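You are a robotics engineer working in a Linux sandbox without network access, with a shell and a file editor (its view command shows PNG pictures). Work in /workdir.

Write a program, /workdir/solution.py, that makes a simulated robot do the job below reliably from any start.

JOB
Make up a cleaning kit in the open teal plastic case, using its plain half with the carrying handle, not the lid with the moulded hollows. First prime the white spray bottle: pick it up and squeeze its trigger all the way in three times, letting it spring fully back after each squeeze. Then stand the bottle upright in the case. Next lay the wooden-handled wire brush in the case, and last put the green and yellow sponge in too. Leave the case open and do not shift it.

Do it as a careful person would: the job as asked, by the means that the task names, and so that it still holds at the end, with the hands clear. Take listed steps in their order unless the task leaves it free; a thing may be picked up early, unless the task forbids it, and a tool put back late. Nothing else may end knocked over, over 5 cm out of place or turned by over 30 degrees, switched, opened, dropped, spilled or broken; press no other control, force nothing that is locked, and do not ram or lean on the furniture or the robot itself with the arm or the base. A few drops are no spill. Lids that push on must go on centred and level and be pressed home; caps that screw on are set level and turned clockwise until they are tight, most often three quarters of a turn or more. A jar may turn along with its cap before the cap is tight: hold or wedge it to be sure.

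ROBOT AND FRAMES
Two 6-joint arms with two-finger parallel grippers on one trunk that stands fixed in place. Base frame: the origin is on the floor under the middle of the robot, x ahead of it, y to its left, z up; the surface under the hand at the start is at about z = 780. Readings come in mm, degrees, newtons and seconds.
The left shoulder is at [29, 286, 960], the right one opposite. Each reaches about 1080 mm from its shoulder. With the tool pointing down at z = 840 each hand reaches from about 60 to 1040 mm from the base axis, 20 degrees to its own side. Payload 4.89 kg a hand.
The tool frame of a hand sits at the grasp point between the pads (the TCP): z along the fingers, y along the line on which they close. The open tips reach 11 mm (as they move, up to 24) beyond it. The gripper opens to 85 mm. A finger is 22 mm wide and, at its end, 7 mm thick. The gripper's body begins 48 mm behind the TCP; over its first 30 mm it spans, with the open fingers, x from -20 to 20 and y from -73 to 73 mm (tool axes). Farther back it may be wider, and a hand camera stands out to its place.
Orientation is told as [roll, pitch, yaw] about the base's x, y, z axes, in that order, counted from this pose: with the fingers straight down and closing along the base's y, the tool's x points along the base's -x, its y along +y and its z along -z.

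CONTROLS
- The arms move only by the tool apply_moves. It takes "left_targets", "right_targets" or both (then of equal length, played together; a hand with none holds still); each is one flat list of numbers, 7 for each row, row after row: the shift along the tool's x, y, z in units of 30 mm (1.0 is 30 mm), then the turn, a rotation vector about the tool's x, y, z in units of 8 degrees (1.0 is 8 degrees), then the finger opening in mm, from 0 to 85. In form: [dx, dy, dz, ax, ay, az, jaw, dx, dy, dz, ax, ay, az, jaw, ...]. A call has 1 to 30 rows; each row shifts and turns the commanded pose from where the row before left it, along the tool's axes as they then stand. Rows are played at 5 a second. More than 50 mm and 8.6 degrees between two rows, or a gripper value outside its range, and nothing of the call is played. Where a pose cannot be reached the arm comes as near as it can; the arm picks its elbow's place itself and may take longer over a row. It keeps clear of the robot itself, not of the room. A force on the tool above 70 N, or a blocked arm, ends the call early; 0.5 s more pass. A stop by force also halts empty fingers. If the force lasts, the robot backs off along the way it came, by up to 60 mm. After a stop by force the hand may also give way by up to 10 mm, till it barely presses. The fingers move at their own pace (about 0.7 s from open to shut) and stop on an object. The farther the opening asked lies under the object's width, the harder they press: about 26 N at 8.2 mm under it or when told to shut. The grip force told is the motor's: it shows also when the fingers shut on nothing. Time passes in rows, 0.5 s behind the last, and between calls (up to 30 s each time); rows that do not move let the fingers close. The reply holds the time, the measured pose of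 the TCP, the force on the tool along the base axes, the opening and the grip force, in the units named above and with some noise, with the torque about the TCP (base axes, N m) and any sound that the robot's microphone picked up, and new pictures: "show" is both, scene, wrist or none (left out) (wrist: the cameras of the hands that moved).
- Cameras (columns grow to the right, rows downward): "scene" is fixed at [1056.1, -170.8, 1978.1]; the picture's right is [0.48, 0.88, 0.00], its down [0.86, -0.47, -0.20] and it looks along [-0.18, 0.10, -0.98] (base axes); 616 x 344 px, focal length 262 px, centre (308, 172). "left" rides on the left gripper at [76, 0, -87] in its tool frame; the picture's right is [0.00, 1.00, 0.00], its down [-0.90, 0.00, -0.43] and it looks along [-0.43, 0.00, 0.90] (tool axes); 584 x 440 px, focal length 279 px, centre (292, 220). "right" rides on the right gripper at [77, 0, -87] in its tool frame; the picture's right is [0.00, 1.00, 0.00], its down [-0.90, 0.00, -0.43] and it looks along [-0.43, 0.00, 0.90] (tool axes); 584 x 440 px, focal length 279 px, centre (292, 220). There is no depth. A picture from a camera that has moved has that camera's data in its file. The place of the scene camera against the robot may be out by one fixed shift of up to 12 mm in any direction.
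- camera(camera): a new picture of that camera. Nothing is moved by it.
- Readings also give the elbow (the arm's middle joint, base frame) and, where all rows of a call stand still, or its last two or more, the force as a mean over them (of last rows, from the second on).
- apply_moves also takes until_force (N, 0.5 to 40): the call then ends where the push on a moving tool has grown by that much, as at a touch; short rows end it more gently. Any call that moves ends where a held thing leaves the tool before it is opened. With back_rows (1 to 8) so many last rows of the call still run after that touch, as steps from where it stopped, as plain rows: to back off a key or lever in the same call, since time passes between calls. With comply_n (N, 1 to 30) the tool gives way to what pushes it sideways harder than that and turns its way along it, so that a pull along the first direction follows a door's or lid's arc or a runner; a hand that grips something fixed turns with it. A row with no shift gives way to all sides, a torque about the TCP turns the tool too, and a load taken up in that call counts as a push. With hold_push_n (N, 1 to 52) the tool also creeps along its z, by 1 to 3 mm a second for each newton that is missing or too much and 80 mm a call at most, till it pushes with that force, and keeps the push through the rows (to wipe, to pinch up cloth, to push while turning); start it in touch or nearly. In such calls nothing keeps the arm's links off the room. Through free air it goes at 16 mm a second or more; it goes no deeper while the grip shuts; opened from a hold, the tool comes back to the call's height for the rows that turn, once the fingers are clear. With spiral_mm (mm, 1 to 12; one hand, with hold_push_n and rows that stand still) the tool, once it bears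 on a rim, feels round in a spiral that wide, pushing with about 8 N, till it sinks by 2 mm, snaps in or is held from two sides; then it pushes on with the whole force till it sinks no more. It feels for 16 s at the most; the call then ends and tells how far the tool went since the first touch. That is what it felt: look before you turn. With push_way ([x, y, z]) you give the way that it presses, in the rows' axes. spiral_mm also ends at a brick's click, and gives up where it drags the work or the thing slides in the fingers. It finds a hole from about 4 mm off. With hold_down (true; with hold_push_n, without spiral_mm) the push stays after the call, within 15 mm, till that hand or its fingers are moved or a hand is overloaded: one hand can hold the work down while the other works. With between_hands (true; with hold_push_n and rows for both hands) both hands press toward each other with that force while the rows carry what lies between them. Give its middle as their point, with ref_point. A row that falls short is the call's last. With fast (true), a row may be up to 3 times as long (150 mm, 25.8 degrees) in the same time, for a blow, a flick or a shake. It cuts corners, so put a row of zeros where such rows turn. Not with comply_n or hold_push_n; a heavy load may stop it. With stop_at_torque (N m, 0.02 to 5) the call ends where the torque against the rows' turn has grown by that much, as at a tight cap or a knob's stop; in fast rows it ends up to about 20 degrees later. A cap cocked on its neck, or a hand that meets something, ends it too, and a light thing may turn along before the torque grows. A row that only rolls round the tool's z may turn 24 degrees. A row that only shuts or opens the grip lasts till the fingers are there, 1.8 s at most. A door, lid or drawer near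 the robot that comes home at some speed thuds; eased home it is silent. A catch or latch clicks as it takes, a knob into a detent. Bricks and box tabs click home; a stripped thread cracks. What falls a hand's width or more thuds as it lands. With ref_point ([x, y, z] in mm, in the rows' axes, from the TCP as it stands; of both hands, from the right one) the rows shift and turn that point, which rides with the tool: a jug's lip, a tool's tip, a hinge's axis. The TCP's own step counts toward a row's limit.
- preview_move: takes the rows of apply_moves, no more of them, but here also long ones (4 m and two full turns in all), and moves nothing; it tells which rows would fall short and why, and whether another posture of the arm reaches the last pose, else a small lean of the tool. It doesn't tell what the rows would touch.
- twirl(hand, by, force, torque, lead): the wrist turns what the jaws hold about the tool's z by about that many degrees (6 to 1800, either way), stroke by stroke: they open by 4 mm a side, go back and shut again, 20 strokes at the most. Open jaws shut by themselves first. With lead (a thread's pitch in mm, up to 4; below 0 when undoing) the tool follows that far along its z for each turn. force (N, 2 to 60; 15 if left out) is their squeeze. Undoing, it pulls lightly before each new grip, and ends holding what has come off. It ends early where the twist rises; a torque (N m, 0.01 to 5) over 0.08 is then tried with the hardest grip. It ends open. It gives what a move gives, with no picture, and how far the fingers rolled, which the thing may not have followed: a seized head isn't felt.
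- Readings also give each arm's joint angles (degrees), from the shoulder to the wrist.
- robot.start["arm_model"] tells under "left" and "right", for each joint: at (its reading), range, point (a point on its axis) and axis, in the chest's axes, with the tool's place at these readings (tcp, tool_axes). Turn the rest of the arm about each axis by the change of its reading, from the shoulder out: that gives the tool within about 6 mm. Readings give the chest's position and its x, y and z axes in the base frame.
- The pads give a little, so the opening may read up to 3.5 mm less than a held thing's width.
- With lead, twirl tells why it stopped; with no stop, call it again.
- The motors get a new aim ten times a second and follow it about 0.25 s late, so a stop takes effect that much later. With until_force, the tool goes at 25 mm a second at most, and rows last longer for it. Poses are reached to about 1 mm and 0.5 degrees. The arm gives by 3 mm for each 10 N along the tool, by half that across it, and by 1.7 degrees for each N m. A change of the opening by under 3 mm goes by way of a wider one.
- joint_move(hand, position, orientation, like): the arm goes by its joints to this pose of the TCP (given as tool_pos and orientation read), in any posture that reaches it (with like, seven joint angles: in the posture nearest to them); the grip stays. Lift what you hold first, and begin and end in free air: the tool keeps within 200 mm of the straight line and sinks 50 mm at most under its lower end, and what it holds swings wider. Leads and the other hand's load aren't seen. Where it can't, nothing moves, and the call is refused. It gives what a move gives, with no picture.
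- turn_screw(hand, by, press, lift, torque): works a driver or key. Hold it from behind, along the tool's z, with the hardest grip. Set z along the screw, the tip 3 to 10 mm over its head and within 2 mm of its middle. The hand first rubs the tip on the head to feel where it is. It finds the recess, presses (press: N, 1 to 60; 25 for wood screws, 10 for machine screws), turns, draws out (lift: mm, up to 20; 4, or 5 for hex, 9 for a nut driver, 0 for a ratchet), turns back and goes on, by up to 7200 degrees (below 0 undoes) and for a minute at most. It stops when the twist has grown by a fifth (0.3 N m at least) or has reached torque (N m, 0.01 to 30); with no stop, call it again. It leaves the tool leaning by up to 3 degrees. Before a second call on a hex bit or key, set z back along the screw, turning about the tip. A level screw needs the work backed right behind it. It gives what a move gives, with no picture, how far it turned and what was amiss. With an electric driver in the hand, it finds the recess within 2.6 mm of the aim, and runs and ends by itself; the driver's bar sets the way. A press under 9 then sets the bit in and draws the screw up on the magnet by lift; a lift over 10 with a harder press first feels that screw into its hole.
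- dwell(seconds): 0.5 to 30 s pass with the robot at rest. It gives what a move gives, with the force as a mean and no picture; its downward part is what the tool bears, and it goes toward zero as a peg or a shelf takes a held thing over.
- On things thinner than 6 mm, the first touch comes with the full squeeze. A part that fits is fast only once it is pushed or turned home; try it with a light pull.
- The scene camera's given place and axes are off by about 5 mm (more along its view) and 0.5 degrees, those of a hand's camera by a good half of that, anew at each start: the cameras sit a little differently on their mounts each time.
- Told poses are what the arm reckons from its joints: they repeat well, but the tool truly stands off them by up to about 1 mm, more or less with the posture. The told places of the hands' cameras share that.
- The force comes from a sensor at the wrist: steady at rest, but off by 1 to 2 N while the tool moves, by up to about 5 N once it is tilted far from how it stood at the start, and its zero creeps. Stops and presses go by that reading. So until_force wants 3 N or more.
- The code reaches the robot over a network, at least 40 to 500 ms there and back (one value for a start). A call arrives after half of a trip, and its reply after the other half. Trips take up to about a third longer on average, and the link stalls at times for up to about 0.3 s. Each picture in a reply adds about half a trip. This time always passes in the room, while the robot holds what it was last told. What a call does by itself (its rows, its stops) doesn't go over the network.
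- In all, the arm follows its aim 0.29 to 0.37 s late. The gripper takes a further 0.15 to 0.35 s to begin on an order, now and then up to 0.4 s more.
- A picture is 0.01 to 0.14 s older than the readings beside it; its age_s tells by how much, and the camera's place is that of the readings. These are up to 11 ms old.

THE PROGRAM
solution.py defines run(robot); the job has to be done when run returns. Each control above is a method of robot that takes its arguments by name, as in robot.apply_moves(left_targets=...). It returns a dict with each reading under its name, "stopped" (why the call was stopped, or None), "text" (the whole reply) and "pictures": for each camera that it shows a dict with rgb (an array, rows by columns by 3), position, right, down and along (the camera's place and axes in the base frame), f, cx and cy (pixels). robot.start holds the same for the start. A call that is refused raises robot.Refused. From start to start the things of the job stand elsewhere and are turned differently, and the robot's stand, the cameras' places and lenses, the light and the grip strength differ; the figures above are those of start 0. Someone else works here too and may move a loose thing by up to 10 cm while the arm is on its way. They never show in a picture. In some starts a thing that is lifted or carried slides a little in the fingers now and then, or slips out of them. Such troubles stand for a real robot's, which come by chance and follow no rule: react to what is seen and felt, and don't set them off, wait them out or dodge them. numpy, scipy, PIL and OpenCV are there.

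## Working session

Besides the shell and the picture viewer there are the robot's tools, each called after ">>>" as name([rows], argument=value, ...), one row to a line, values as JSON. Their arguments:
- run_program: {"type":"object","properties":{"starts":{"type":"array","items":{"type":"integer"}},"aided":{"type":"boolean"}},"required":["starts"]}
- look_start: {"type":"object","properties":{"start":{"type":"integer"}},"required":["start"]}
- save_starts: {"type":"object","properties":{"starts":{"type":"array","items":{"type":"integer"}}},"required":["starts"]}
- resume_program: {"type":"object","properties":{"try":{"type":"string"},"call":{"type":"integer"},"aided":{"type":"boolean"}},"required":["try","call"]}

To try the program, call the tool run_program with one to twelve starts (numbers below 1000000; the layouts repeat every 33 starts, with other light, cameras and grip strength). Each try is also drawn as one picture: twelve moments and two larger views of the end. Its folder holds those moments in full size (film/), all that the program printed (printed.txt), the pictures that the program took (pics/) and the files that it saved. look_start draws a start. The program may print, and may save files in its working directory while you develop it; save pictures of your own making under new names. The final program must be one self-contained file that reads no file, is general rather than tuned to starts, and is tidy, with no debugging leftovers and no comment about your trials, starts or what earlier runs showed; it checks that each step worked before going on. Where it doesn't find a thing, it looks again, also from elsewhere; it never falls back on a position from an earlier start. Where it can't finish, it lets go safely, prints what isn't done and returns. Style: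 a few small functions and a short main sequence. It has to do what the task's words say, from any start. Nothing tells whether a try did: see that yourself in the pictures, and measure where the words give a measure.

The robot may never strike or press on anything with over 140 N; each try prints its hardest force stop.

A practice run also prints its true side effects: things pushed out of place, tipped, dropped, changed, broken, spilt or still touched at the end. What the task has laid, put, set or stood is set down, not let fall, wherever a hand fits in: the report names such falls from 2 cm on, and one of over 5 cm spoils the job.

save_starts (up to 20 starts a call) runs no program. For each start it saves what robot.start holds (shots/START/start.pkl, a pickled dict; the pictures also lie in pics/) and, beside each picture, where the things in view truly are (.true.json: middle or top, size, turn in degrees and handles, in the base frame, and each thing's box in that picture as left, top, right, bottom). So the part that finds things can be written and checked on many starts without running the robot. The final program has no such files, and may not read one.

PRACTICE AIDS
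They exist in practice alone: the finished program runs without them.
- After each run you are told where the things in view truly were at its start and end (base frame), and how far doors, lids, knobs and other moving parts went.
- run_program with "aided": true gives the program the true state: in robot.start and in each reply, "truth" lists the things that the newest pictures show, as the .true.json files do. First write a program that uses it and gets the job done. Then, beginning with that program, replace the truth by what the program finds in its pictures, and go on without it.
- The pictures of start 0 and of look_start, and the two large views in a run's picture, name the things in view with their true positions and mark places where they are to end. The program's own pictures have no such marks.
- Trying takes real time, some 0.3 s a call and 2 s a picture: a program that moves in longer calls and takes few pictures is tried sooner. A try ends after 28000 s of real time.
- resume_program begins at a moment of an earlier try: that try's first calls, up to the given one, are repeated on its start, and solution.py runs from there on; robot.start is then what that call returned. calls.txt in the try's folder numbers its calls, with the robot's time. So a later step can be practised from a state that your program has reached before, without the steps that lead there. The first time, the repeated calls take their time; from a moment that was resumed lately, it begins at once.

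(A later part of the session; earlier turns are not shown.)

```bash
cd /workdir; sed -n 1,560p solution.py
```

```text
"""Prime the spray bottle, then pack bottle, wire brush and sponge into the teal case.

Things are found by fitting coloured shape models to the pictures. The right hand packs the
case; what it cannot take suitably where it stands is first set down at a free spot of the
bench. The left hand squeezes the trigger while the right hand holds the bottle.

Units are mm and degrees. A thing's pose is a 4 x 4 matrix. A hand's pose is (x, y, z, heading,
tilt): the fingers close along a level line and lean from straight down towards the heading.
"""
from collections import namedtuple
from contextlib import suppress
from itertools import chain, cycle, product

import cv2
import numpy as np
from scipy.ndimage import map_coordinates
from scipy.spatial.distance import cdist
from scipy.spatial.transform import Rotation

BENCH = 780.0
SIDE = {"left": 1, "right": -1}
OTHER = {"left": "right", "right": "left"}
CHANCE = np.random.default_rng(0)       # for sampling among too many plans to try them all


# ---------------------------------------------------------------- geometry

def frame(position=(0, 0, 0), yaw=0.0, pitch=0.0, roll=0.0):
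    """Pose matrix, or a stack of them."""
    position = np.asarray(position, float)
    angles = np.stack(np.broadcast_arrays(roll, pitch, yaw, position[..., 0])[:3], -1)
    pose = np.zeros(angles.shape[:-1] + (4, 4))
    turns = Rotation.from_euler("xyz", angles.reshape(-1, 3), degrees=True).as_matrix()
    pose[..., :3, :3] = turns.reshape(angles.shape + (3,))
    pose[..., :3, 3], pose[..., 3, 3] = position, 1
    return pose


def apply(pose, points):
    return np.asarray(points) @ np.swapaxes(pose[..., :3, :3], -1, -2) + pose[..., None, :3, 3]


def heading(vector):
    return np.degrees(np.arctan2(vector[..., 1], vector[..., 0]))


def levelled(pose, height):
    return frame((*pose[:2, 3], height), heading(pose[:3, 0]))


def wrap(angle):
    return (angle + 180) % 360 - 180


def eased(steps):
    """Shares of a way from 0 to 1 that start and end gently."""
    share = np.linspace(0, 1, steps + 1)
    return share ** 2 * (3 - 2 * share)


def grid(*axes):
    return np.stack(np.meshgrid(*axes, indexing="ij"), -1).reshape(-1, len(axes)).astype(float)


# ---------------------------------------------------------------- shapes of the things

def block(x0, x1, y0, y1, z0, z1, radius=0):
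    """Corners of an upright box with rounded vertical edges."""
    angle = np.radians(np.arange(4)[:, None] * 90 + [0, 30, 60, 90])
    x = np.c_[[x1 - radius, x0 + radius, x0 + radius, x1 - radius]] + radius * np.cos(angle)
    y = np.c_[[y1 - radius, y1 - radius, y0 + radius, y0 + radius]] + radius * np.sin(angle)
    return np.unique([(u, v, z) for u, v in zip(x.flat, y.flat) for z in (z0, z1)], axis=0)


def rings(*levels):
    """Points of a body made of level ellipses (height, half length, half width)."""
    angle = np.radians(np.arange(0, 360, 22.5))
    return np.array([(a * np.cos(t), b * np.sin(t), z) for z, a, b in levels for t in angle])


def slab(half_width, *outline):
    return np.array([(x, y, z) for x, z in outline for y in (-half_width, half_width)], float)


def posed(parts, pose):
    return [(colour, apply(pose, corners)) for colour, corners in parts]


# What each thing looks like: convex parts (colour, corners); the first part is the easiest to spot.
# The bottle's x is its nozzle, the brush's x its head; the case's origin is under its hinge.
LOOKS = {
    "bottle": [("orange", rings((209, 16.5, 16.5), (227, 16.5, 16.5))),
               ("orange", rings((227, 10.5, 10.5), (238, 10.5, 10.5))),
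               ("orange", slab(5, (33, 245), (41, 246), (48, 221), (41, 221))),
               ("orange", slab(5, (48, 221), (41, 221), (40, 201), (45, 201))),
               ("orange", block(47, 58, -7.5, 7.5, 253, 265)),
               ("white", rings((180, 13.5, 13.5), (208, 13.5, 13.5))),
               ("white", slab(12, (-39, 230), (-31, 259), (-22, 266), (46, 269), (46, 251), (-34, 227))),
               ("white", rings((150, 30, 20), (180, 14, 14))),
               ("white", rings((96, 53, 29), (110, 52, 28), (150, 30, 20))),
               ("label", rings((0, 50, 27), (96, 53, 29)))],
    "brush": [("beech", block(-5, 132, -14, 14, 25, 35, 12)),
              ("beech", block(-135, 5, -10, 10, 28, 37, 9)),
              ("bristles", block(8, 126, -10, 10, 2, 20))],
    "sponge": [("green", block(-45, 45, -30, 30, 26, 31, 8)),
               ("yellow", block(-45, 45, -30, 30, 0, 26, 8))],
    "case": [("teal", block(-179, 179, -253, 0, 16, 69, 27)),
             ("teal", block(-176, 176, 0, 258, 25, 90, 27)),
             ("teal", block(-55, 55, -288, -272, 45, 53, 3)),
             ("pale teal", block(-100, 100, -165, -65, 40, 40)),
             ("deep teal", block(-100, 100, 65, 165, 50, 50))],
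    "tester": [("slate", block(-145, 145, -94, 94, 70, 72))],
}
NECK_AND_TRIGGER = LOOKS["bottle"][:6]

# The other ways a thing may lie after a fall. A fallen bottle's x runs from its foot to its head.
ON_ITS_SIDE = frame((0, 0, 29), [90, -90], 0, [90, -90])
BRISTLES_UP = [("beech", block(-135, 5, -10, 10, 0, 11, 9)),
               ("beech", block(-5, 132, -14, 14, 1, 13, 12)),
               ("tufts", block(8, 126, -11, 11, 14, 35))]
TOPPLED = {
    "bottle": [posed(LOOKS["bottle"], pose) for pose in ON_ITS_SIDE],
    "brush": [*(posed(LOOKS["brush"], frame((0, 19 * side, 14), roll=90 * side)) for side in (1, -1)), BRISTLES_UP],
    "sponge": [posed(LOOKS["sponge"][::-1], frame((0, 0, 31), roll=180))],
}


# ---------------------------------------------------------------- seeing

# Ranges of log(red / green), log(green / blue) and brightness, all relative to the bench's wood.
COLOURS = {
    "wood": ((-.06, .05), (-.09, .14), (.45, 2)),
    "teal": ((-9, -.25), (-.55, -.12), (.15, 2)),
    "pale teal": ((-.72, -.2), (-.55, -.12), (.15, 2)),
    "deep teal": ((-9, -.72), (-.55, -.12), (.15, 2)),
    "green": ((-1, -.25), (0, .5), (.2, 1.1)),
    "yellow": ((-.2, .2), (.25, 2), (.3, 2)),
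    "orange": ((.25, 1), (.05, 2), (.3, 2)),
    "beech": ((-.1, .25), (-.22, .3), (.5, 2)),
    "white": ((-.2, .04), (-.35, -.09), (.65, 2)),
    "slate": ((-.25, -.08), (-.36, -.16), (.3, .8)),
    "dark": ((-.2, .2), (-.15, .4), (0, .55)),
    "dull": ((-.12, .2), (-.22, .15), (.3, .88)),
}
WEIGHT = {"orange": 3}                  # nothing else here is orange, while much is pale


class View:
    """A picture as evidence: for each colour 1 where it shows, below 0 where not, 0 where hidden."""

    def __init__(self, picture, wood=(.13, .3, 175), leeway=.14):
        self.position = np.array(picture["position"], float)
        self.axes = np.array([picture["right"], picture["down"], picture["along"]])
        self.focal, self.centre = picture["f"], np.array([picture["cx"], picture["cy"]]) - .5
        rgb = cv2.GaussianBlur(picture["rgb"].astype(np.float32), (0, 0), .8) + 3
        tone = np.dstack([np.log(rgb[..., :2] / rgb[..., 1:]), rgb.max(2)])
        self.open = np.ones(rgb.shape[:2], np.uint8)
        bench = self.read(tone, grid(range(450, 1200, 8), range(-450, 400, 8), [BENCH]))
        bench = bench[(np.abs(bench - [*wood[:2], 171]) < (leeway, leeway, 81)).all(1)]
        self.wood = np.median(bench, 0) if len(bench) > 500 else wood
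        tone = (tone - [*self.wood[:2], 0]) / [1, 1, self.wood[2]]
        shows = {name: cv2.inRange(tone, *zip(*ranges)) > 0 for name, ranges in COLOURS.items()}
        # Beech is a little pinker than the bench. Glare and overexposure take some of that away.
        pink = (tone - [0, 0, 1]) @ [1, -.22, .1] + .06 * np.clip((rgb.max(2) - 240) / 15, 0, 1)
        shows["wood"] &= pink < .04
        shows["label"] = shows["white"] | shows["orange"] | shows["yellow"]
        shows["bristles"] = shows["dark"] | shows["slate"] | shows["white"]
        shows["tufts"] = shows["bristles"] | shows["dull"] & ~shows["wood"]
        against = np.where(shows["wood"], -1, -.4)
        self.evidence = {name: np.where(mask, 1, against).astype(np.float32) for name, mask in shows.items()}
        self.evidence["beech"] = np.where(shows["beech"], np.clip(50 * (pink - .018), -1, 1), -.6)

    def project(self, points):
        """Pixels and depths of points."""
        local = (points - self.position) @ self.axes.T
        return self.centre + self.focal * local[..., :2] / np.maximum(local[..., 2:], 1), local[..., 2]

    def hide(self, balls):
        """Ignore what lies behind these balls (x, y, z, radius)."""
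        for pixel, depth, radius in zip(*self.project(balls[:, :3]), balls[:, 3]):
            if depth > 1.5 * radius:
                cv2.circle(self.open, np.int32(pixel).tolist(), int(self.focal * radius / depth), 0, -1)

    def discount_floor(self):
        """The grey floor passes for white and for bristles, so those are to count over the bench only."""
        wood = cv2.morphologyEx(np.uint8(self.evidence["wood"] > 0), cv2.MORPH_OPEN, np.ones((9, 9)))
        if wood.any():
            off_bench = cv2.fillConvexPoly(np.ones_like(wood), cv2.convexHull(cv2.findNonZero(wood)), 0) > 0
            for colour in ("white", "label", "bristles", "tufts"):
                self.evidence[colour][off_bench] = 0
        return self

    def read(self, image, points):
        """An image's values at these points of the room; 0 where they are out of sight."""
        pixel, depth = self.project(points)
        last = np.array(self.open.shape[::-1]) - 1
        column, row = np.moveaxis(np.clip(pixel + .5, 0, last).astype(int), -1, 0)
        seen = (depth > 20) & ((pixel >= 0) & (pixel <= last)).all(-1) & (self.open[row, column] > 0)
        values = image[row, column]
        values[~seen] = 0
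        return values

    def sample(self, colour, points):
        return self.read(self.evidence[colour], points)

    def match(self, parts, pose):
        """Draw the parts at this pose; give the summed evidence under them and their visible area."""
        drawn = []
        for colour, corners in parts:
            pixel, depth = self.project(apply(pose, corners))
            if depth.min() > 15:
                drawn.append((np.ptp(corners[:, 2]) == 0, -depth.mean(), colour, pixel))
        if not drawn:
            return 0.0, 0.0
        pixels = np.vstack([part[3] for part in drawn])
        low, high = np.clip([pixels.min(0), pixels.max(0) + 2], 0, self.open.shape[::-1]).astype(int)
        if (high <= low).any():
            return 0.0, 0.0
        window = np.s_[low[1]:high[1], low[0]:high[0]]
        colours = list({part[2] for part in drawn})
        canvas = np.zeros_like(self.open[window])
        for _, _, colour, pixel in sorted(drawn, key=lambda part: part[:2]):
            outline = cv2.convexHull(np.int32(16 * (pixel - low) + .5))
            cv2.fillConvexPoly(canvas, outline, colours.index(colour) + 1, shift=4)
        canvas *= self.open[window]
        under = {colour: self.evidence[colour][window][canvas == k + 1] for k, colour in enumerate(colours)}
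        return sum(WEIGHT.get(colour, 1) * np.array([seen.sum(), seen.size]) for colour, seen in under.items())


# Which of x, y, z, roll, pitch and yaw, in a thing's own axes, a fit may change.
ON_BENCH, BETWEEN_PADS, LEANING = [0, 1, 5], [0, 2, 4], [0, 1, 2, 4, 5]
Fit = namedtuple("Fit", "pose evidence area parts")


def refine(parts, pose, views, freedom=ON_BENCH, steps=(8, 4, 2, 1)):
    """Nudge a pose while the pictures agree better."""
    def rate(trial):
        return np.sum([view.match(parts, trial) for view in views], 0)

    corners = np.vstack([part[1] for part in parts])
    middle = (corners.min(0) + corners.max(0)) / 2
    degrees_per_mm = 2 * np.degrees(1 / np.ptp(corners, axis=0).max())
    ways = [np.array(mix) @ np.eye(6)[freedom] for mix in product((0, 1, -1), repeat=len(freedom))
            if 0 < np.count_nonzero(mix) <= 2]
    best = rate(pose)
    for step in steps:
        nudges = [frame(middle + step * way[:3], *(step * degrees_per_mm * way[:2:-1])) @ frame(-middle)
                  for way in ways]
        for _ in range(20):
            before = best[0]
            for nudge in nudges:
                rating = rate(pose @ nudge)
                if rating[0] > best[0]:
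                    pose, best = pose @ nudge, rating
            if best[0] == before:
                break
    return Fit(pose, *best, parts)


def best_fit(fits):
    return max(fits, key=lambda fit: fit.evidence, default=Fit(None, 0, 0, None))


def convincing(fit, area=500, share=.25):
    return fit.area >= area and fit.evidence >= share * fit.area


def search(parts, views, spots):
    """The best fit of a thing at any of these spots, turned any way."""
    probes = [(colour, .3 * corners.mean(0) + .7 * corners[::1 + len(corners) // 7]) for colour, corners in parts]
    middle = probes[0][1].mean(0)
    shown = np.max([view.sample(parts[0][0], spots + [0, 0, middle[2]]) for view in views], 0) > 0
    poses = frame(spots[shown][:, None], np.arange(0, 360, 10)).reshape(-1, 4, 4) @ frame(-middle * [1, 1, 0])
    votes = sum(view.sample(colour, apply(poses, points)).sum(-1) for view in views for colour, points in probes)
    fits = []
    for _ in range(3 if len(poses) else 0):
        seed = poses[votes.argmax()]
        fits += [refine(parts, seed @ frame(yaw=turn), views, steps=(12, 6, 3)) for turn in (0, 180)]
        votes[np.linalg.norm(poses[:, :3] - seed[:3], axis=1) @ [60, 0, 0, 1] < 50] = -np.inf
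    return best_fit(fits)


def camera_error(picture, pose):
    """How far a hand camera sits from its told place (tool axes), read off the open fingertips."""
    edges = np.array([((-6.4, 42, 10.45), (6.4, 42, 10.45), (0, -.7, 0)),       # from, to, way to the bright side
                      ((9.4, 43, 10.45), (9.4, 47, 10.45), (0, 0, 1)),
                      ((-9.4, 42, 7.45), (-9.4, 42, -20), (0, -.7, 0)),
                      ((9.4, 50, 8.45), (9.4, 50, 2.45), (0, .7, .3))])
    edges = np.vstack([edges, edges * [1, -1, 1]])
    errors = grid(*[np.arange(-8, 8.1, .5)] * 3)
    light = np.log(cv2.GaussianBlur(picture["rgb"].max(2).astype(np.float32), (0, 0), .8) + 20)
    view, sides = View(picture), []
    for side in (1, -1):
        points = (np.linspace(edges[:, 0], edges[:, 1], 8) + side * edges[:, 2]).reshape(-1, 3)
        pixels = view.project(apply(pose, errors[:, None] + points))[0]
        sides.append(map_coordinates(light, np.moveaxis(pixels, -1, 0)[::-1], order=1))
    return errors[np.clip(sides[0] - sides[1], -.2, .9).mean(1).argmax()]


# ---------------------------------------------------------------- reach and clearance

# Boxes (x0, x1, y0, y1, z0, z1) that the arms and what they carry have to keep off.
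SOLIDS = {
    "bottle": [(-54, 54, -30, 30, 0, 150), (-44, 58, -18, 18, 150, 271)],
    "fallen bottle": [(0, 150, -54, 54, 0, 60), (150, 271, -58, 58, 10, 47)],
    "brush": [(-135, 135, -16, 16, 0, 40)],
    "sponge": [(-48, 48, -33, 33, 0, 32)],
    "tester": [(-152, 152, -102, 102, 0, 76)],
    "obstacle": [(-50, 50, -50, 50, 0, 60)],
    "case": [(-180, -155, -250, 0, 0, 72), (155, 180, -250, 0, 0, 72), (-180, 180, -250, -230, 0, 72),
             (-180, 180, -250, -212, 0, 60), (-60, 60, -290, -250, 0, 62), (132, 180, -128, 0, 0, 58),
             (-180, 180, -22, 20, 0, 73), (-180, 180, 20, 255, 0, 94),
             (-160, -100, 240, 283, 0, 135), (100, 160, 240, 283, 0, 135)],
}
FLOOR = np.array([0, -116, 8])          # the middle of the plain half's floor in the case's frame
HOVER = 90.0                            # the hand comes down on things from this far above
LIFT = 50.0                             # things are carried this high over the bare bench
ROOMY = 20.0                            # more room than this counts no better
TIGHT = 4.0                             # less room than this is avoided
LAST_RESORT = -10.0                     # the boxes and balls are generous, so this may still fit


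def tool(hand_pose):
    """Tool frame for (x, y, z, heading, tilt)."""
    hand_pose = np.asarray(hand_pose, float)
    return frame(hand_pose[..., :3], hand_pose[..., 3], -hand_pose[..., 4]) * [-1, 1, -1, 1]


def shifted(pose, up=0, back=0):
    moved = pose.copy()
    moved[..., :3, 3] += np.array([0, 0, up]) - back * pose[..., :3, 2]
    return moved


def shoulder(hand):
    return np.array([60, 420 * SIDE[hand], 960.0])


def arm_plane(hand, pose):
    """The wrist's place, and the heading of the upright plane in which the arm bends."""
    wrist = pose[..., :3, 3] - 242 * pose[..., :3, 2]
    span = wrist - shoulder(hand)
    swing = np.arcsin(134 / np.maximum(np.hypot(span[..., 0], span[..., 1]), 134))
    return wrist, heading(span) + SIDE[hand] * np.degrees(swing)


def hand_pose_of(hand, pose):
    """(x, y, z, heading, tilt) of tool frames, with the heading that the wrist can roll to."""
    plane = arm_plane(hand, pose)[1]
    ahead = np.cross(pose[..., :3, 1], [0, 0, 1])
    tilt = np.degrees(np.arctan2((ahead * pose[..., :3, 2]).sum(-1), -pose[..., 2, 2]))
    return np.concatenate([pose[..., :3, 3], np.stack([plane + wrap(heading(ahead) - plane), tilt], -1)], -1)


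def winding(starts, goals):
    """A price, in mm of room, for turning the right hand far between two tool frames."""
    return ((hand_pose_of("right", goals) - hand_pose_of("right", starts))[..., 3] / 100) ** 2


def moved_balls(pose, balls):
    centres = apply(pose, balls[:, :3])
    return np.concatenate([centres, np.broadcast_to(balls[:, 3:], centres.shape[:-1] + (1,))], -1)


def hand_balls(jaw):
    """Balls (x, y, z, radius) that cover the camera, the gripper's body and its fingers."""
    half, out = jaw / 2, 13 * (1 - (jaw / 85) ** 2)
    finger = [(x, half + 6, z + out, 8) for x in (-5, 5) for z in (3, -10, -23)]
    finger += [(x, half + 20, out - 45, 12) for x in (-4, 4)] + [(0, half / 2 + 41, -58, 12), (0, 56, -76, 14)]
    body = [(80, 0, -100, 24), (0, 0, -122, 44), (-42, 0, -100, 24), (0, 0, -80, 32), (0, 0, -180, 44)]
    return np.array(body + finger + [(x, -y, z, r) for x, y, z, r in finger], float)


def thing_balls(name):
    """Balls that fill out a loose thing."""
    centres = np.vstack([grid(np.linspace(x0 + 13, x1 - 13, (x1 - x0) // 20), [y0 + 13, y1 - 13],
                              np.linspace(z0 + 13, z1 - 13, 1 + (z1 - z0) // 50))
                         for x0, x1, y0, y1, z0, z1 in SOLIDS[name]])
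    return np.insert(centres, 3, 13, axis=1)


def arm_balls(hand, pose, jaw):
    """Balls that cover the arm at these tool frames, and its margin to its own limits and the bench."""
    wrist, plane = arm_plane(hand, pose)
    out, left = np.moveaxis(frame(yaw=plane)[..., :3, :2], -1, 0)
    link = np.cross(pose[..., :3, 2], left)
    link /= np.linalg.norm(link, axis=-1, keepdims=True)
    bend = wrist - 100 * link + 134 * SIDE[hand] * left
    span = bend - shoulder(hand)
    stretch = np.linalg.norm(span, axis=-1, keepdims=True)
    along = (stretch ** 2 + 425 ** 2 - 392 ** 2) / (2 * stretch)
    rise = np.sqrt(np.maximum(425 ** 2 - along ** 2, 0))
    elbow = shoulder(hand) + (along * span + rise * np.cross(span, left)) / stretch
    links = [wrist, wrist - 100 * link] + [bend + share * (elbow - bend) for share in (0, .2, .4, .6, .8, 1)]
    links = np.insert(np.stack(links, -2), 3, 62, axis=-1)
    balls = np.concatenate([moved_balls(pose, hand_balls(jaw)), links], -2)
    roll = np.degrees(np.arccos(np.clip(-(pose[..., :3, 0] * link).sum(-1), -1, 1)))
    splay = np.degrees(np.arcsin(np.abs((pose[..., :3, 2] * left).sum(-1))))
    own_gap = (np.linalg.norm(balls[..., :2, :3] - bend[..., None, :], axis=-1) - balls[..., :2, 3]).min(-1) - 60
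    height = np.where(balls[..., 3] > 20, balls[..., 2] - balls[..., 3] - BENCH - 15, ROOMY).min(-1)
    limits = [816 - stretch[..., 0], stretch[..., 0] - 300, 4 * (174 - roll), 4 * (71 - splay), own_gap, height]
    return balls, np.min(limits, 0)


def box_gap(points, low, high):
    beyond = np.maximum(low - points, points - high)
    return np.linalg.norm(np.maximum(beyond, 0), axis=-1) + np.minimum(beyond.max(-1), 0)


def clearance(balls, things):
    """The least gap between each set of balls and the things."""
    gap = np.full(balls.shape[:-1], ROOMY)
    for name, pose in things.items():
        boxes = np.array(SOLIDS[name], float)
        local = (balls[..., :3] - pose[:3, 3]) @ pose[:3, :3]
        margin = balls[..., 3:] + ROOMY
        near = ((local > boxes[:, ::2].min(0) - margin) & (local < boxes[:, 1::2].max(0) + margin)).all(-1)
        gaps = np.min([box_gap(local[near], box[::2], box[1::2]) for box in boxes], 0) - balls[..., 3][near]
        gap[near] = np.minimum(gap[near], gaps)
    return gap.min(-1)


def room(hand, poses, jaw, things):
    """The margin that the arm has to everything at each of these tool frames."""
    balls, margin = arm_balls(hand, poses, jaw)
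    near = margin > LAST_RESORT
    margin[near] = np.minimum(margin[near], clearance(balls[near], things))
    return margin


# ---------------------------------------------------------------- planning

def grasps(height, tilts, ahead):
    """Tool frames in a thing's frame: closing across it, the camera on either side."""
    return tool([(x, 0, height, turn, tilt * (-1 if turn else 1))
                 for tilt in tilts for x in ahead(tilt) for turn in (0, 180)])


GRASPS = {"bottle": grasps(255, range(-70, 71, 10), lambda tilt: [max(-3, -tilt / 4)]),
          "fallen bottle": np.vstack([grasps(33, range(-30, 21, 10), lambda tilt: [208 + tilt / 10]),
                                      grasps(33, range(-40, 21, 10), lambda tilt: [192 - tilt / 10])]),
          "brush": grasps(33, range(-40, 41, 10), lambda tilt: [20 - tilt / 10, -55 - tilt / 10]),
          "sponge": grasps(25, range(-40, 41, 10), lambda tilt: [-tilt / 5])}
# Finger openings: on the way to a thing, to grip it, the least and most it then reads, to let it go.
Jaws = namedtuple("Jaws", "take grip least most release")
JAWS = {"bottle": Jaws(70, 10, 19, 29, 60), "fallen bottle": Jaws(52, 10, 22, 42, 50),
        "brush": Jaws(54, 3, 10, 42, 44), "sponge": Jaws(85, 50, 46, 60, 74)}
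SKEWS = {"bottle": (0, -10, 10, -20, 20, -30, 30, -40, 40), "brush": (0,), "sponge": (0,)}
ORDER = ("bottle", "brush", "sponge")


def awkwardness(holds, failed):
    """A price, in mm of room, for holding a thing off its middle, with a leaning hand, or as failed before."""
    price = np.abs(holds[:, 0, 3]) / 15 + holds[:, 2, 2] + 1
    for hold in failed:
        price += 15 * (holds[:, :3, 0] @ hold[:3, 0] > .9) + 8 * (np.abs(holds[:, 0, 3] - hold[0, 3]) < 30)
    return price


def without(things, name):
    return {other: pose for other, pose in things.items() if other != name}


def working_room(hand, name, places, holds, things, jaw):
    """Margin for coming straight down to a thing at each place (rows) with each hold (columns)."""
    poses, others = places[:, None] @ holds, without(things, name)
    margin = room(hand, poses, jaw, others)
    for up in (HOVER, HOVER / 2):
        near = margin > LAST_RESORT
        margin[near] = np.minimum(margin[near], room(hand, shifted(poses[near], up), jaw, others))
    return margin


def berths(name, holds, things):
    """Places along either side of the case's floor, and the right arm's margin for each with each hold."""
    if name == "brush":
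        spots = grid(range(-12, 13, 6), np.r_[-61:-26:6, 25:44:6], [0, -4, 4, -8, 8, 180, 176, 184, 172, 188])
    else:
        spots = grid(np.r_[-110:-29:10, 30:111:10], np.r_[-56:-25:10, 23:59:7], range(0, 360, 15))
    places = things["case"] @ frame(FLOOR + np.insert(spots[:, :2], 2, 0, axis=1), spots[:, 2])
    own = clearance(moved_balls(places, thing_balls(name)), without(things, name))
    places, own = places[own > 0], own[own > 0]
    return places, np.minimum(working_room("right", name, places, holds, things, JAWS[name].release), own[:, None])


def plan_berths(names, holds, things):
    """Places for the first of these things, with margins that allow for those that follow it."""
    places, margin = berths(names[0], holds, things)
    chosen = np.argsort(-np.minimum(margin.max(1, initial=-99), 14) + 3 * CHANCE.random(len(margin)))[:300]
    places, margin = places[chosen], margin[chosen]
    stages, outlook = [(names[0], places)], np.full(len(places), ROOMY)
    for name, count in zip(names[1:], (150, 400) if len(names) > 2 else (1500,)):
        spots, fits = berths(name, GRASPS[name], without(things, names[0]))
        chosen = np.argsort(-np.minimum(fits, 14).ravel() + 6 * CHANCE.random(fits.size))[:count]
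        spot, hold = np.unravel_index(chosen, fits.shape)
        balls = np.concatenate([arm_balls("right", spots[spot] @ GRASPS[name][hold], JAWS[name].release)[0],
                                moved_balls(spots[spot], thing_balls(name))], 1)
        outlook = np.minimum(outlook[..., None], fits[spot, hold])
        for axis, (earlier, poses) in enumerate(stages):
            gaps = np.array([clearance(balls, {earlier: pose}) for pose in poses])
            outlook = np.minimum(outlook, np.expand_dims(gaps, tuple(k for k in range(len(stages)) if k != axis)))
        stages.append((name, spots[spot]))
    outlook = outlook.max(tuple(range(1, outlook.ndim)), initial=-99)
    return places, np.minimum(margin, outlook[:, None] + 3)


# ---------------------------------------------------------------- the robot

# Pairs of hand poses, left and right, from which the bench is seen.
LOOKOUTS = [((560, 220, 1300, -5, 12), (620, -260, 1300, 5, 12)),
            ((690, 170, 1270, -25, 25), (700, -380, 1270, 25, 20)),
            ((450, 330, 1270, 15, 5), (520, -150, 1300, 30, 5))]


class Trouble(Exception):
    """A step did not work out; the message says what was noticed."""


def route(waypoints, pace=1.0):
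    """Tool frames, one for each row, along straight legs that start and end gently."""
    poses = [waypoints[0]]
    for start, end in zip(waypoints, waypoints[1:]):
        size = max(np.linalg.norm((end - start)[:3]) / 42, np.linalg.norm((end - start)[3:]) / 6.5)
        poses += list(start + eased(int(np.ceil(1.5 * size / pace)))[1:, None] * (end - start))
    return tool(poses)


def arcs(start, goal, centre):
    """Spots that lead round a point by either side, each with the share of the hand's turn made by then."""
    first, last = heading(start[:2] - centre), heading(goal[:2] - centre)
    for sweep, radius, early in product((last - first) % 360 - np.array([0, 360]), (140, 180, 230), (0, .5)):
        spots = centre + radius * frame(yaw=first + sweep * np.array([.3, .55, .8]))[:, :2, 0]
        yield spots, np.array([[early], [early + .5], [1]])


def detours(start, goal, things):
    """Lists of waypoints from one hand pose to another: straight, with a step, over the top, or round about."""
    yield [start, goal]
    for share in (.2, .35, .5, .65):
        step = start + share * (goal - start)
        yield [start, *(np.r_[step[:2], z, step[3:]] for z in (start[2], max(start[2], goal[2]))), goal]
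    rounds = [([spot], .5) for spot in grid((550, 700, 850, 950), (-550, -300, -150, 0, 150, 300, 550))]
    if "bottle" in things:
        rounds += arcs(start, goal, things["bottle"][:2, 3])
    for height in max(start[2], goal[2], BENCH + 100) + np.array([0, 25, 50, 90, 150, 230, 320]):
        ends = [np.r_[pose[:2], height, pose[3:]] for pose in (start, goal)]
        yield [start, *ends, goal]
        for (spots, shares), before, after in product(rounds, ([], ends[:1]), ([], ends[1:])):
            stops = np.c_[spots, [height] * len(spots), np.atleast_2d(start[3:] + shares * (goal - start)[3:])]
            yield [start, *before, *stops, *after, goal]


def expense(way):
    """The length of a way; its high parts count for more, since a load would fall farther from there."""
    way = np.array(way)
    height = (way[1:, 2] + way[:-1, 2]) / 2 - way[:, 2].min()
    return np.linalg.norm(np.diff(way, axis=0), axis=1) @ (1 + height / 500)


def jiggled(way):
```

```bash
cd /workdir; sed -n 561,1118p solution.py
```

```text
    """The way with one of its stops moved a little; a simple way gets one more stop for this."""
    way, stop = np.array(way), CHANCE.integers(1, max(len(way) - 1, 2))
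    if len(way) < 5:
        way = np.insert(way, stop + 1 if len(way) > 2 else 1, way[stop], axis=0)
    way[stop] += CHANCE.normal(0, (25, 25, 15, 10, 2))
    return way


class Cell:
    """The robot and what it knows of its surroundings."""

    def __init__(self, robot):
        self.robot, self.readings = robot, dict(robot.start)
        pictures = robot.start["pictures"]
        self.wood = {camera: View(picture).wood for camera, picture in pictures.items()}
        self.camera_error = {hand: camera_error(pictures[hand], self.pose(hand)) for hand in SIDE}
        self.jaw = {hand: 85.0 for hand in SIDE}
        self.things = {}        # name: pose, of what stands on the bench or in the case
        self.loads = {}         # hand: (name, hold), of what is held
        self.failed_holds = {name: [] for name in GRASPS}
        self.looks = dict(LOOKS)
        self.overview = []      # the views of the last survey
        self.lookouts = cycle(LOOKOUTS)
        self.dropped = set()    # what may have fallen or been knocked over
        self.packed, self.squeezes = set(), 0

    def pose(self, hand):
        return frame(self.readings[f"{hand}_tool_pos"], *self.readings[f"{hand}_orientation"][::-1]) * [-1, 1, -1, 1]

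    def width(self, hand):
        return self.readings[f"{hand}_grip_width"]

    def load_pose(self, hand):
        return self.pose(hand) @ np.linalg.inv(self.loads[hand][1])

    def arm(self, hand):
        return arm_balls(hand, self.pose(hand), self.width(hand))[0]

    def look(self, camera):
        """A new view, in which the robot's own arms count as unseen."""
        picture = dict(self.robot.camera(camera=camera)["pictures"][camera])
        if camera in SIDE:
            picture["position"] = picture["position"] - self.pose(camera)[:3, :3] @ self.camera_error[camera]
        view = View(picture, self.wood[camera], .06)
        self.wood[camera] = view.wood
        for hand in SIDE:
            view.hide(self.arm(hand))
        return view

    def play(self, hand, poses, jaws, **options):
        """Send the hand through these tool frames. Tells whether it got to the last of them."""
        jaws = np.broadcast_to(jaws, len(poses))
        self.jaw[hand] = jaws[-1]
        for first in range(0, len(poses), 30):
            part = poses[first:first + 30]
            steps = np.linalg.inv([self.pose(hand), *part[:-1]]) @ part
            turns = Rotation.from_matrix(steps[:, :3, :3]).as_rotvec(degrees=True)
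            rows = np.c_[steps[:, :3, 3] / 30, turns / 8, jaws[first:first + 30]].ravel().tolist()
            reply = self.robot.apply_moves(**{f"{hand}_targets": rows}, **options)
            self.readings.update(reply)
            self.check_loads()
            missed = np.abs(self.pose(hand) - part[-1])
            if reply["stopped"] or missed[:3, 3].max() > 10 or missed[:3, :3].max() > .06:
                return False
        return True

    def check_loads(self):
        """Notice a thing that has left the fingers, and reckon with it below them."""
        for hand, (name, _) in list(self.loads.items()):
            if self.readings[f"{hand}_grasp_force"] < 1.5:
                self.readings.update(self.robot.dwell(seconds=1))
            if self.readings[f"{hand}_grasp_force"] < 1.5:
                self.things[name] = levelled(self.load_pose(hand), BENCH)
                self.dropped.add(name)
                del self.loads[hand]
                raise Trouble(f"the {name} is no longer between the fingers")

    def grip(self, hand, jaw):
        for _ in range(2):
            if self.play(hand, self.pose(hand)[None], jaw):
                return

    def follow(self, hand, poses, jaw=None, **options):
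        if not self.play(hand, poses, self.jaw[hand] if jaw is None else jaw, **options):
            raise Trouble(f"the {hand} arm did not get where it was sent ({self.readings['stopped']})")

    def line(self, hand, goal, pace):
        return route(hand_pose_of(hand, np.array([self.pose(hand), goal])), pace)

    def go(self, hand, goal):
        self.follow(hand, self.line(hand, goal, .7))

    def feel(self, hand, goal, slack):
        """Move slowly towards a tool frame till something is touched; tell how far short that is.

        A touch more than `slack` before the goal counts only when it is felt twice."""
        short = np.inf
        while True:
            arrived = self.play(hand, self.line(hand, goal, .25), self.jaw[hand], until_force=4)
            before, short = short, np.linalg.norm((goal - self.pose(hand))[:3, 3])
            if arrived or short < slack or before - short < 4:
                return short

    def way_room(self, hand, poses, jaw):
        """The margin of the arm and its load at each of these tool frames."""
        other, things = OTHER[hand], dict(self.things)
        if other in self.loads:
            things[self.loads[other][0]] = self.load_pose(other)
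        balls, margin = arm_balls(hand, poses, jaw)
        if hand in self.loads:
            name, hold = self.loads[hand]
            load = moved_balls(poses @ np.linalg.inv(hold), thing_balls(name))
            margin = np.minimum(margin, (load[..., 2] - load[..., 3]).min(-1) - BENCH)
            balls = np.concatenate([balls, load], 1)
        flat, mate = balls.reshape(-1, 4), self.arm(other)
        apart = (cdist(flat[:, :3], mate[:, :3]) - flat[:, 3:] - mate[:, 3]).reshape(len(poses), -1).min(1)
        return np.min([margin, clearance(balls, things), apart], 0)

    def find_way(self, hand, start, goal, jaw):
        """Waypoints of a short way between two hand poses that keeps clear of everything."""
        ends = tool([start, goal])
        at_ends = self.way_room(hand, ends, jaw)

        def surplus(poses, wanted=12):
            """The least room beyond what is wanted; close to a tight end, less has to do."""
            away = np.linalg.norm((poses[:, None] - ends)[..., :3, :] * [100, 100, 100, 1], axis=(2, 3))
            feasible = (at_ends - 1 + np.maximum(away - 50, 0) / 6).min(1)
            return (self.way_room(hand, poses, jaw) - np.minimum(feasible, wanted)).min()

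        best, most = None, -np.inf
        for way in chain(sorted(detours(start, goal, self.things), key=expense), (jiggled(best) for _ in range(500))):
            glance = tool(np.vstack([np.linspace(*leg, 3) for leg in zip(way, way[1:])]))
            if surplus(glance) > most and (spare := surplus(route(way, .6))) > most:
                best, most = way, spare
            if most >= 0:
                break
        if surplus(route(best, .6), 0) < -2:
            raise Trouble(f"no clear way for the {hand} arm")
        return best

    def travel(self, hand, goal, jaw=None):
        """Move to a tool frame. Fingers that are to open do so only there."""
        jaw = jaw or self.jaw[hand]
        width = self.width(hand) if hand in self.loads else min(self.width(hand), jaw)
        way = self.find_way(hand, *hand_pose_of(hand, np.array([self.pose(hand), goal])), width)
        self.follow(hand, route(way, .7 if hand in self.loads else 1), min(jaw, self.jaw[hand]))
        if jaw > self.jaw[hand]:
            self.grip(hand, jaw)

    def park(self, hand):
        self.travel(hand, tool((430, 480 * SIDE[hand], 1200, 0, 0)), 85)

    def withdraw(self, hand):
        """Draw the empty hand out upwards or backwards, whichever has more room."""
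        here = self.pose(hand)
        ways = [self.line(hand, goal, .5) for goal in (shifted(here, up=HOVER), shifted(here, back=HOVER))]
        way = max(ways, key=lambda way: self.way_room(hand, way, self.width(hand)).mean())
        self.play(hand, way, self.jaw[hand])


# ---------------------------------------------------------------- finding things

def unpacked(cell):
    return [name for name in ORDER if name not in cell.packed]


def over_floor(cell, name, pose):
    """Whether a thing at this pose is within the walls of the case's plain half, seen from above."""
    middle = thing_balls(name)[:, :3].mean(0)
    x, y, _ = apply(np.linalg.inv(cell.things["case"]) @ pose, [middle])[0] - FLOOR
    return abs(x) < 150 and abs(y) < 105


def search_fallen(cell, name, spots):
    """The best fit of a thing that has fallen: it may lie any way up, or lean on something."""
    spots = spots[np.linalg.norm(spots - cell.things[name][:3, 3], axis=1) < 400]
    spots = np.vstack([spots + [0, 0, up] for up in (0, 35, 70)])
    fits = []
    for parts in [LOOKS[name], *TOPPLED[name]]:
        if (seed := search(parts, cell.overview, spots).pose) is not None:
            pose = refine(parts, seed, cell.overview, LEANING).pose
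            ground = BENCH + FLOOR[2] * over_floor(cell, name, pose)
            sunk = ground - min(corners[:, 2].min() for _, corners in posed(parts, pose))
            leaning = refine(parts, shifted(pose, max(sunk, 0)), cell.overview)
            fits.append(leaning._replace(evidence=.8 * leaning.evidence))       # it has to be clearly better
            fits.append(refine(parts, levelled(pose, ground), cell.overview))
    return best_fit(fits)


def find(cell, name, share=.15):
    """Look for a thing all over the bench. Tells whether at least this share of it shows."""
    spacing = 10 if name in ORDER else 25
    spots = grid(np.arange(350, 1250, spacing), np.arange(-700, 700, spacing), [BENCH])
    fit = search_fallen(cell, name, spots) if name in cell.dropped else search(LOOKS[name], cell.overview, spots)
    if not convincing(fit, 150, share):
        return False
    cell.things[name] = refine(fit.parts, fit.pose, cell.overview, steps=(2, 1)).pose
    cell.looks[name] = fit.parts
    return True


def measure(cell, name, view):
    """Correct a thing's pose from close by."""
    fit = refine(cell.looks[name], cell.things[name], [view])
    if not convincing(fit) or np.abs(apply(fit.pose - cell.things[name], thing_balls(name)[:, :3])).max() > 30:
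        raise Trouble(f"the {name} is not where it was expected")
    cell.things[name] = fit.pose


def look_at(cell, hand, point, height, swerve=0):
    """Add a view of this point to the overview, with the empty hand as close to above it as the arm allows."""
    bearing = heading(point - shoulder(hand))
    frames = frame((*point[:2], height), bearing)
    poses = frames @ tool([(-gap, swerve, 0, 0, gap / 10) for gap in range(80, 481, 40)])
    cell.travel(hand, poses[np.argmax(room(hand, poses, 85, cell.things) >= ROOMY)], 85)
    cell.overview.append(cell.look(hand).discount_floor())
    return cell.overview[-1]


def look_for_fallen(cell, name, swerve):
    """Look from two sides at the place where a thing was last known to be."""
    point = cell.things[name][:3, 3]
    hand = "left" if point[1] > 0 else "right"
    cell.park(OTHER[hand])
    for side in (-1, 1):
        look_at(cell, hand, point, 1110, side * swerve)


def inspect_case(cell):
    """Look down into the case, and see that what was packed is still there."""
    view = look_at(cell, "right", apply(cell.things["case"], [FLOOR])[0], 1170)
    measure(cell, "case", view)
    for name in sorted(cell.packed):
        fit = refine(cell.looks[name], cell.things[name], [view])
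        if fit.evidence < -.2 * fit.area or not over_floor(cell, name, fit.pose):
            cell.packed.remove(name)
            cell.dropped.add(name)


def survey(cell):
    """Find all that is not yet packed, looking from other places for anything that does not show."""
    cell.overview, missing = [], ["case"]
    for share, swerve in ((.4, 130), (.3, 60), (.15, 200)):     # a poor match has to do only in the end
        lookout = dict(zip(SIDE, next(cell.lookouts)))
        for hand in sorted(SIDE, key=lambda hand: SIDE[hand] * cell.pose(hand)[1, 3]):      # the inner one first
            cell.travel(hand, tool(lookout[hand]), 85)
        cell.overview += [cell.look(camera).discount_floor() for camera in ("left", "right", "scene")]
        if "case" in missing:
            if not find(cell, "case"):
                continue
            inspect_case(cell)
            missing = unpacked(cell)
        for name in sorted(cell.dropped.intersection(missing)):
            look_for_fallen(cell, name, swerve)
        missing = [name for name in missing if not find(cell, name, share)]
        cell.dropped.update(name for name in missing if name in cell.things)
        if not missing:
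            find(cell, "tester")    # it only stands in the way
            return
    raise Trouble(f"cannot see the {missing[0]}")


def free_places(cell, name, spots, yaws):
    """Those of these places for a thing where the bench is bare."""
    places = frame(np.insert(spots, 2, BENCH, axis=1)[:, None], yaws).reshape(-1, 4, 4)
    x0, x1, y0, y1 = SOLIDS[name][0][:4]
    ground = apply(places, grid(np.linspace(x0 - 25, x1 + 25, 11), np.linspace(y0 - 25, y1 + 25, 5), [0]))
    bare = (np.max([view.sample("wood", ground) for view in cell.overview], 0) > 0).mean(-1) > .85
    places = places[bare & (clearance(moved_balls(places, thing_balls(name)), without(cell.things, name)) >= ROOMY)]
    if not len(places):
        raise Trouble(f"no free place on the bench for the {name}")
    return places


# ---------------------------------------------------------------- handling things

def holds_for(cell, name):
    """The ways to grip a thing as it lies. With the bristles up, the brush's wood is lower down."""
    return shifted(GRASPS[name], -5 * (cell.looks[name] is BRISTLES_UP))


def take_hold(cell, hand, name, hold, skew=0):
    """Grip a thing after a last look at it. Closing the fingers turns a skewed one square."""
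    jaws = JAWS[name]
    cell.park(OTHER[hand])
    cell.travel(hand, shifted(cell.things[name] @ frame(yaw=skew) @ hold, HOVER), jaws.take)
    measure(cell, name, cell.look(hand))
    grasp = cell.things[name] @ frame(yaw=skew) @ hold
    deeper = 12 if name == "brush" and grasp[2, 3] > BENCH + 52 else 0      # where it is propped up
    cell.go(hand, shifted(grasp, HOVER))
    if cell.feel(hand, shifted(grasp, -deeper), 4) > deeper + 8:
        raise Trouble(f"the fingers met something on the way down to the {name}")
    cell.grip(hand, jaws.grip)
    if not jaws.least < cell.width(hand) < jaws.most or cell.readings[f"{hand}_grasp_force"] < 1.5:
        raise Trouble(f"the fingers did not close properly on the {name}")


def pick_up(cell, hand, name, hold, skew=0):
    try:
        take_hold(cell, hand, name, hold, skew)
    except Trouble:
        if name in cell.dropped:
            cell.failed_holds[name].append(hold)
        cell.dropped.add(name)
        raise
    cell.loads[hand] = name, hold
    del cell.things[name]
    cell.go(hand, shifted(cell.pose(hand), LIFT))


def set_down(cell, hand, place):
    """Lower the load until it rests at this place, let go, and see that it stays."""
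    name, hold = cell.loads[hand]
    goal, above = place @ hold, cell.pose(hand)[2, 3] - (place @ hold)[2, 3]
    cell.go(hand, shifted(goal, above))
    if cell.feel(hand, shifted(goal, -15), 22) > 55:
        cell.things["obstacle"] = place
        cell.go(hand, shifted(goal, above))
        raise Trouble(f"the {name} met something on the way down")
    del cell.loads[hand]
    cell.things[name] = place
    cell.dropped.add(name)          # till it has been seen to stay
    cell.grip(hand, max(JAWS[name].release, cell.width(hand) + 12))
    cell.go(hand, shifted(goal, HOVER))
    measure(cell, name, cell.look(hand))
    cell.dropped.remove(name)


def rising(lying, moves, steps):
    """Poses of the fallen bottle as it is raised over its foot, for each (swing round, its lateness, slide ahead)."""
    swing, lateness, slide = np.moveaxis(moves, -1, 0)[..., None]
    share, slope = eased(steps), np.degrees(np.arcsin(lying[2, 0]))
    feet = (slide * share)[..., None] * [1, 0, 0]
    return levelled(lying, lying[2, 3]) @ frame(feet, swing * share ** lateness, -slope - (90 - slope) * share)


def plan_rising(things, failed):
    """The hand, the hold and the move that raise the fallen bottle with the most room."""
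    name, others = "fallen bottle", without(things, "bottle")
    moves = grid(range(-180, 181, 20), (.7, 1.2, 2), (0, 25, 50))
    bottles = rising(things["bottle"], moves, 24)
    own = clearance(moved_balls(bottles[:, 8:], thing_balls(name)), others).min(1)
    plans = []
    for hand, (hold, price) in product(SIDE, zip(GRASPS[name], awkwardness(GRASPS[name], failed))):
        poses = bottles @ hold
        poses = np.concatenate([shifted(poses[:, :1], HOVER), poses, shifted(poses[:, -1:], back=50)], 1)
        balls, limits = arm_balls(hand, poses, JAWS[name].take)
        margins = np.array([limits.min(1), clearance(balls, others).min(1), own])
        merit = np.array([1, .5, .2]) @ worth(margins) - np.abs(moves) @ [.1, 0, .3] - 3 * price
        plans.append((merit.max(), margins[:2, merit.argmax()].min(), hand, hold, moves[merit.argmax()]))
    _, margin, *plan = max(plans, key=lambda plan: plan[0])
    if margin < 3 * LAST_RESORT:
        raise Trouble("neither hand can stand the fallen bottle up")
    return plan


def stand_up(cell):
    """Take the fallen bottle by its neck and stand it on its foot."""
    name = "fallen bottle"
    hand, hold, move = plan_rising(cell.things, cell.failed_holds[name])
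    cell.things[name], cell.looks[name] = cell.things.pop("bottle"), cell.looks["bottle"]
    try:
        take_hold(cell, hand, name, hold)
        cell.follow(hand, rising(cell.things[name], move, 59) @ hold, until_force=30)
        cell.grip(hand, JAWS[name].release)
        cell.play(hand, cell.line(hand, shifted(cell.pose(hand), back=HOVER), .5), cell.jaw[hand], until_force=10)
    except Trouble:
        cell.failed_holds[name].append(hold)
        raise
    finally:
        cell.things["bottle"] = rising(cell.things.pop(name), move, 1)[-1] @ ON_ITS_SIDE[0]


def worth(margin):
    """Room is worth having up to a point, while a tight fit counts heavily against a plan."""
    return np.minimum(margin, 14) + 5 * np.minimum(margin - TIGHT, 0)


def bring_round(cell, name, holds, fitness, least):
    """Move a thing to a free place where the right hand gets it better, if that gives over `least` of room."""
    things, ways, jaw, skews = cell.things, holds_for(cell, name), JAWS[name].take, np.array(SKEWS[name])
    places = free_places(cell, name, grid(range(520, 801, 40), range(-240, 201, 40)), np.arange(0, 360, 20))
    onward = np.minimum(working_room("right", name, places, holds, things, jaw), fitness + 8).max(1)
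    effort = np.linalg.norm((places - things[name])[:, :3], axis=1) @ [.5, 0, 0, .003]
    effort = effort[:, None] + awkwardness(ways, cell.failed_holds[name])
    plans = []
    for hand in SIDE:
        taking = working_room(hand, name, things[name] @ frame(yaw=skews), ways, things, jaw)
        ease = taking - np.abs(skews)[:, None] / 4
        putting = np.minimum(working_room(hand, name, places, ways, things, jaw), onward[:, None])
        merit = worth(ease.max(0)) + worth(putting - 6) - effort
        place, hold = np.unravel_index(merit.argmax(), merit.shape)
        skew = ease[:, hold].argmax()
        margin = min(taking[skew, hold], putting[place, hold])
        plans.append((merit.max(), margin, hand, ways[hold], skews[skew], places[place]))
    _, margin, hand, hold, skew, place = max(plans, key=lambda plan: plan[0])
    if margin > least:
        pick_up(cell, hand, name, hold, skew)
        cell.travel(hand, shifted(place @ hold, LIFT))
        set_down(cell, hand, place)


def fetch(cell, name):
    """Get a thing into the right hand, held in a way that suits the case."""
    holds = holds_for(cell, name)
    if name == "bottle":        # leave the trigger free, and the wrist free to turn without meeting its camera
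        holds = holds[(holds[:, 0, 2] > -.01) & (holds[:, 2, 0] > -.7)]
    places, fits = plan_berths(unpacked(cell), holds, cell.things)
    fitness = fits.max(0, initial=-99)

    def best_hold():
        taking = working_room("right", name, cell.things[name][None], holds, cell.things, JAWS[name].take)[0]
        turning = winding(cell.things[name] @ holds, places[:, None] @ holds)
        merit = (worth(np.minimum(fits, taking)) - turning).max(0, initial=-999)
        best = np.argmax(merit + (fitness + taking) / 20 - awkwardness(holds, cell.failed_holds[name]))
        return holds[best], min(fitness[best], taking[best])

    hold, margin = best_hold()
    if margin < min(fitness.max() - 2, 6):
        bring_round(cell, name, holds, fitness, max(margin + 2, LAST_RESORT))
        hold, margin = best_hold()
    if margin < LAST_RESORT:
        raise Trouble(f"no room to get the {name} into the case")
    pick_up(cell, "right", name, hold)


def stow(cell, name):
    """Set the thing in the right hand down in the case, leaving room for those that follow."""
    hold = cell.loads["right"][1]
    places, margin = plan_berths(unpacked(cell), hold[None], cell.things)
    if margin.max(initial=-99) < LAST_RESORT:
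        raise Trouble(f"no room in the case for the {name} as it is held")
    place = places[(worth(margin[:, 0]) - winding(cell.pose("right"), places @ hold)).argmax()]
    cell.travel("right", shifted(place @ hold, HOVER))
    set_down(cell, "right", place)
    cell.packed.add(name)


# ---------------------------------------------------------------- priming

def pinch_frame(ahead, back=0):
    """The left hand's frame in the bottle's, with the collar and the trigger between its pads."""
    return shifted(tool((ahead, 0, 205, -90, 85)), back=back)


def priming_place(cell):
    """A place just above the bench where both hands get at the bottle and the nozzle points away."""
    hold = cell.loads["right"][1]
    places = free_places(cell, "bottle", grid(range(500, 861, 30), range(-240, 241, 30)), np.arange(-40, 71, 10))
    places = np.concatenate([shifted(places, LIFT + up) for up in (0, 60, 120)])
    margins = [room("left", places @ pinch_frame(15, back), 85, cell.things) for back in (0, 60, 120)]
    margin = np.min([room("right", places @ hold, 30, cell.things), *margins], 0)
    effort = np.linalg.norm(places[:, :3, 3] - [650, -60, BENCH], axis=1) / 50 + places[:, 2, 3] / 10
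    effort += np.abs(heading(places[:, :3, 0]) - 20) / 17 + winding(cell.pose("right"), places @ hold)
    return places[(worth(margin - 4) - effort).argmax()]


def straighten(cell, place):
    """See with the left camera how the bottle has slid or swung between the pads, and make up for it."""
    fit = refine(NECK_AND_TRIGGER, cell.load_pose("right"), [cell.look("left")], BETWEEN_PADS, (8, 4, 2, 1, .5))
    hold = np.linalg.inv(fit.pose) @ cell.pose("right")
    if not convincing(fit):
        raise Trouble("the bottle does not sit in the hand as expected")
    cell.loads["right"] = "bottle", hold
    if hold[2, 3] > 270:
        raise Trouble("the bottle has slid down to the fingertips")
    cell.go("right", place @ hold)


def squeeze(cell):
    """Pinch the trigger home against the collar in one stroke, the rear pad nearly still, and let it spring back."""
    ready, home = (cell.load_pose("right") @ pinch_frame(ahead, back) for ahead, back in ((15, 7), (10, 10)))
    if cell.feel("left", ready, 0) > 4:
        raise Trouble("the left hand met something on its way to the trigger")
    cell.grip("left", 63)
    cell.play("left", home[None], 35)
    cell.grip("left", 35)
    went_home = 44 < cell.width("left") < 55
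    cell.squeezes += went_home
    cell.play("left", ready[None], 85)
    cell.grip("left", 85)
    if not went_home or cell.width("left") < 80:
        raise Trouble("the trigger did not go all the way in and out")


def prime(cell):
    place = priming_place(cell)
    aside = place @ pinch_frame(15, 120)
    cell.travel("right", place @ cell.loads["right"][1])
    cell.travel("left", aside, 85)
    straighten(cell, place)
    while cell.squeezes < 3:
        squeeze(cell)
        cell.go("left", aside)
        straighten(cell, place)
    cell.park("left")


# ---------------------------------------------------------------- the job

def put_aside(cell, hand):
    """Set the load down right below the hand or, failing that, at the nearest free place."""
    name, hold = cell.loads[hand]
    cell.failed_holds[name].append(hold)
    here = cell.load_pose(hand)
    place = levelled(here, BENCH + FLOOR[2] * over_floor(cell, name, here))
    if min(clearance(moved_balls(place, thing_balls(name)), cell.things),
           room(hand, (place @ hold)[None], JAWS[name].release, cell.things)[0]) < LAST_RESORT:
        places = free_places(cell, name, grid(range(480, 901, 30), range(-300, 301, 30)), heading(here[:3, :1].T))
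        margin = working_room(hand, name, places, hold[None], cell.things, JAWS[name].release)[:, 0]
        place = places[(worth(margin) - np.linalg.norm((places - here)[:, :3, 3], axis=1) / 30).argmax()]
        cell.park(OTHER[hand])
        cell.travel(hand, shifted(place @ hold, LIFT))
    set_down(cell, hand, place)


def let_go(cell):
    """Draw the empty hands clear of the things and set down what is still held."""
    for hand in SIDE:
        if hand not in cell.loads and cell.pose(hand)[2, 3] < BENCH + 380:
            cell.grip(hand, min(cell.width(hand) + 20, 85))
            cell.withdraw(hand)
    for hand in list(cell.loads):
        put_aside(cell, hand)
    cell.things.pop("obstacle", None)


def pack(cell):
    """Do whatever is left of the job."""
    survey(cell)
    if cell.looks["bottle"] is not LOOKS["bottle"]:
        stand_up(cell)
        survey(cell)
    for name in unpacked(cell):
        fetch(cell, name)
        if name == "bottle" and cell.squeezes < 3:
            prime(cell)
        stow(cell, name)
    inspect_case(cell)
    if unpacked(cell):
        raise Trouble(f"the {unpacked(cell)[0]} is no longer where it was put")
    cell.park("right")


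def run(robot):
    cell = Cell(robot)
    for attempt in range(20):
        try:
            if attempt:
                let_go(cell)
            pack(cell)
            print("The bottle is primed and the kit is packed.")
            return
        except (Trouble, robot.Refused) as trouble:
            print(f"Setback: {trouble}.")
    with suppress(Trouble, robot.Refused):
        let_go(cell)
    print(f"Not finished: {cell.squeezes} of 3 squeezes made; not packed: {', '.join(unpacked(cell)) or 'nothing'}.")
```

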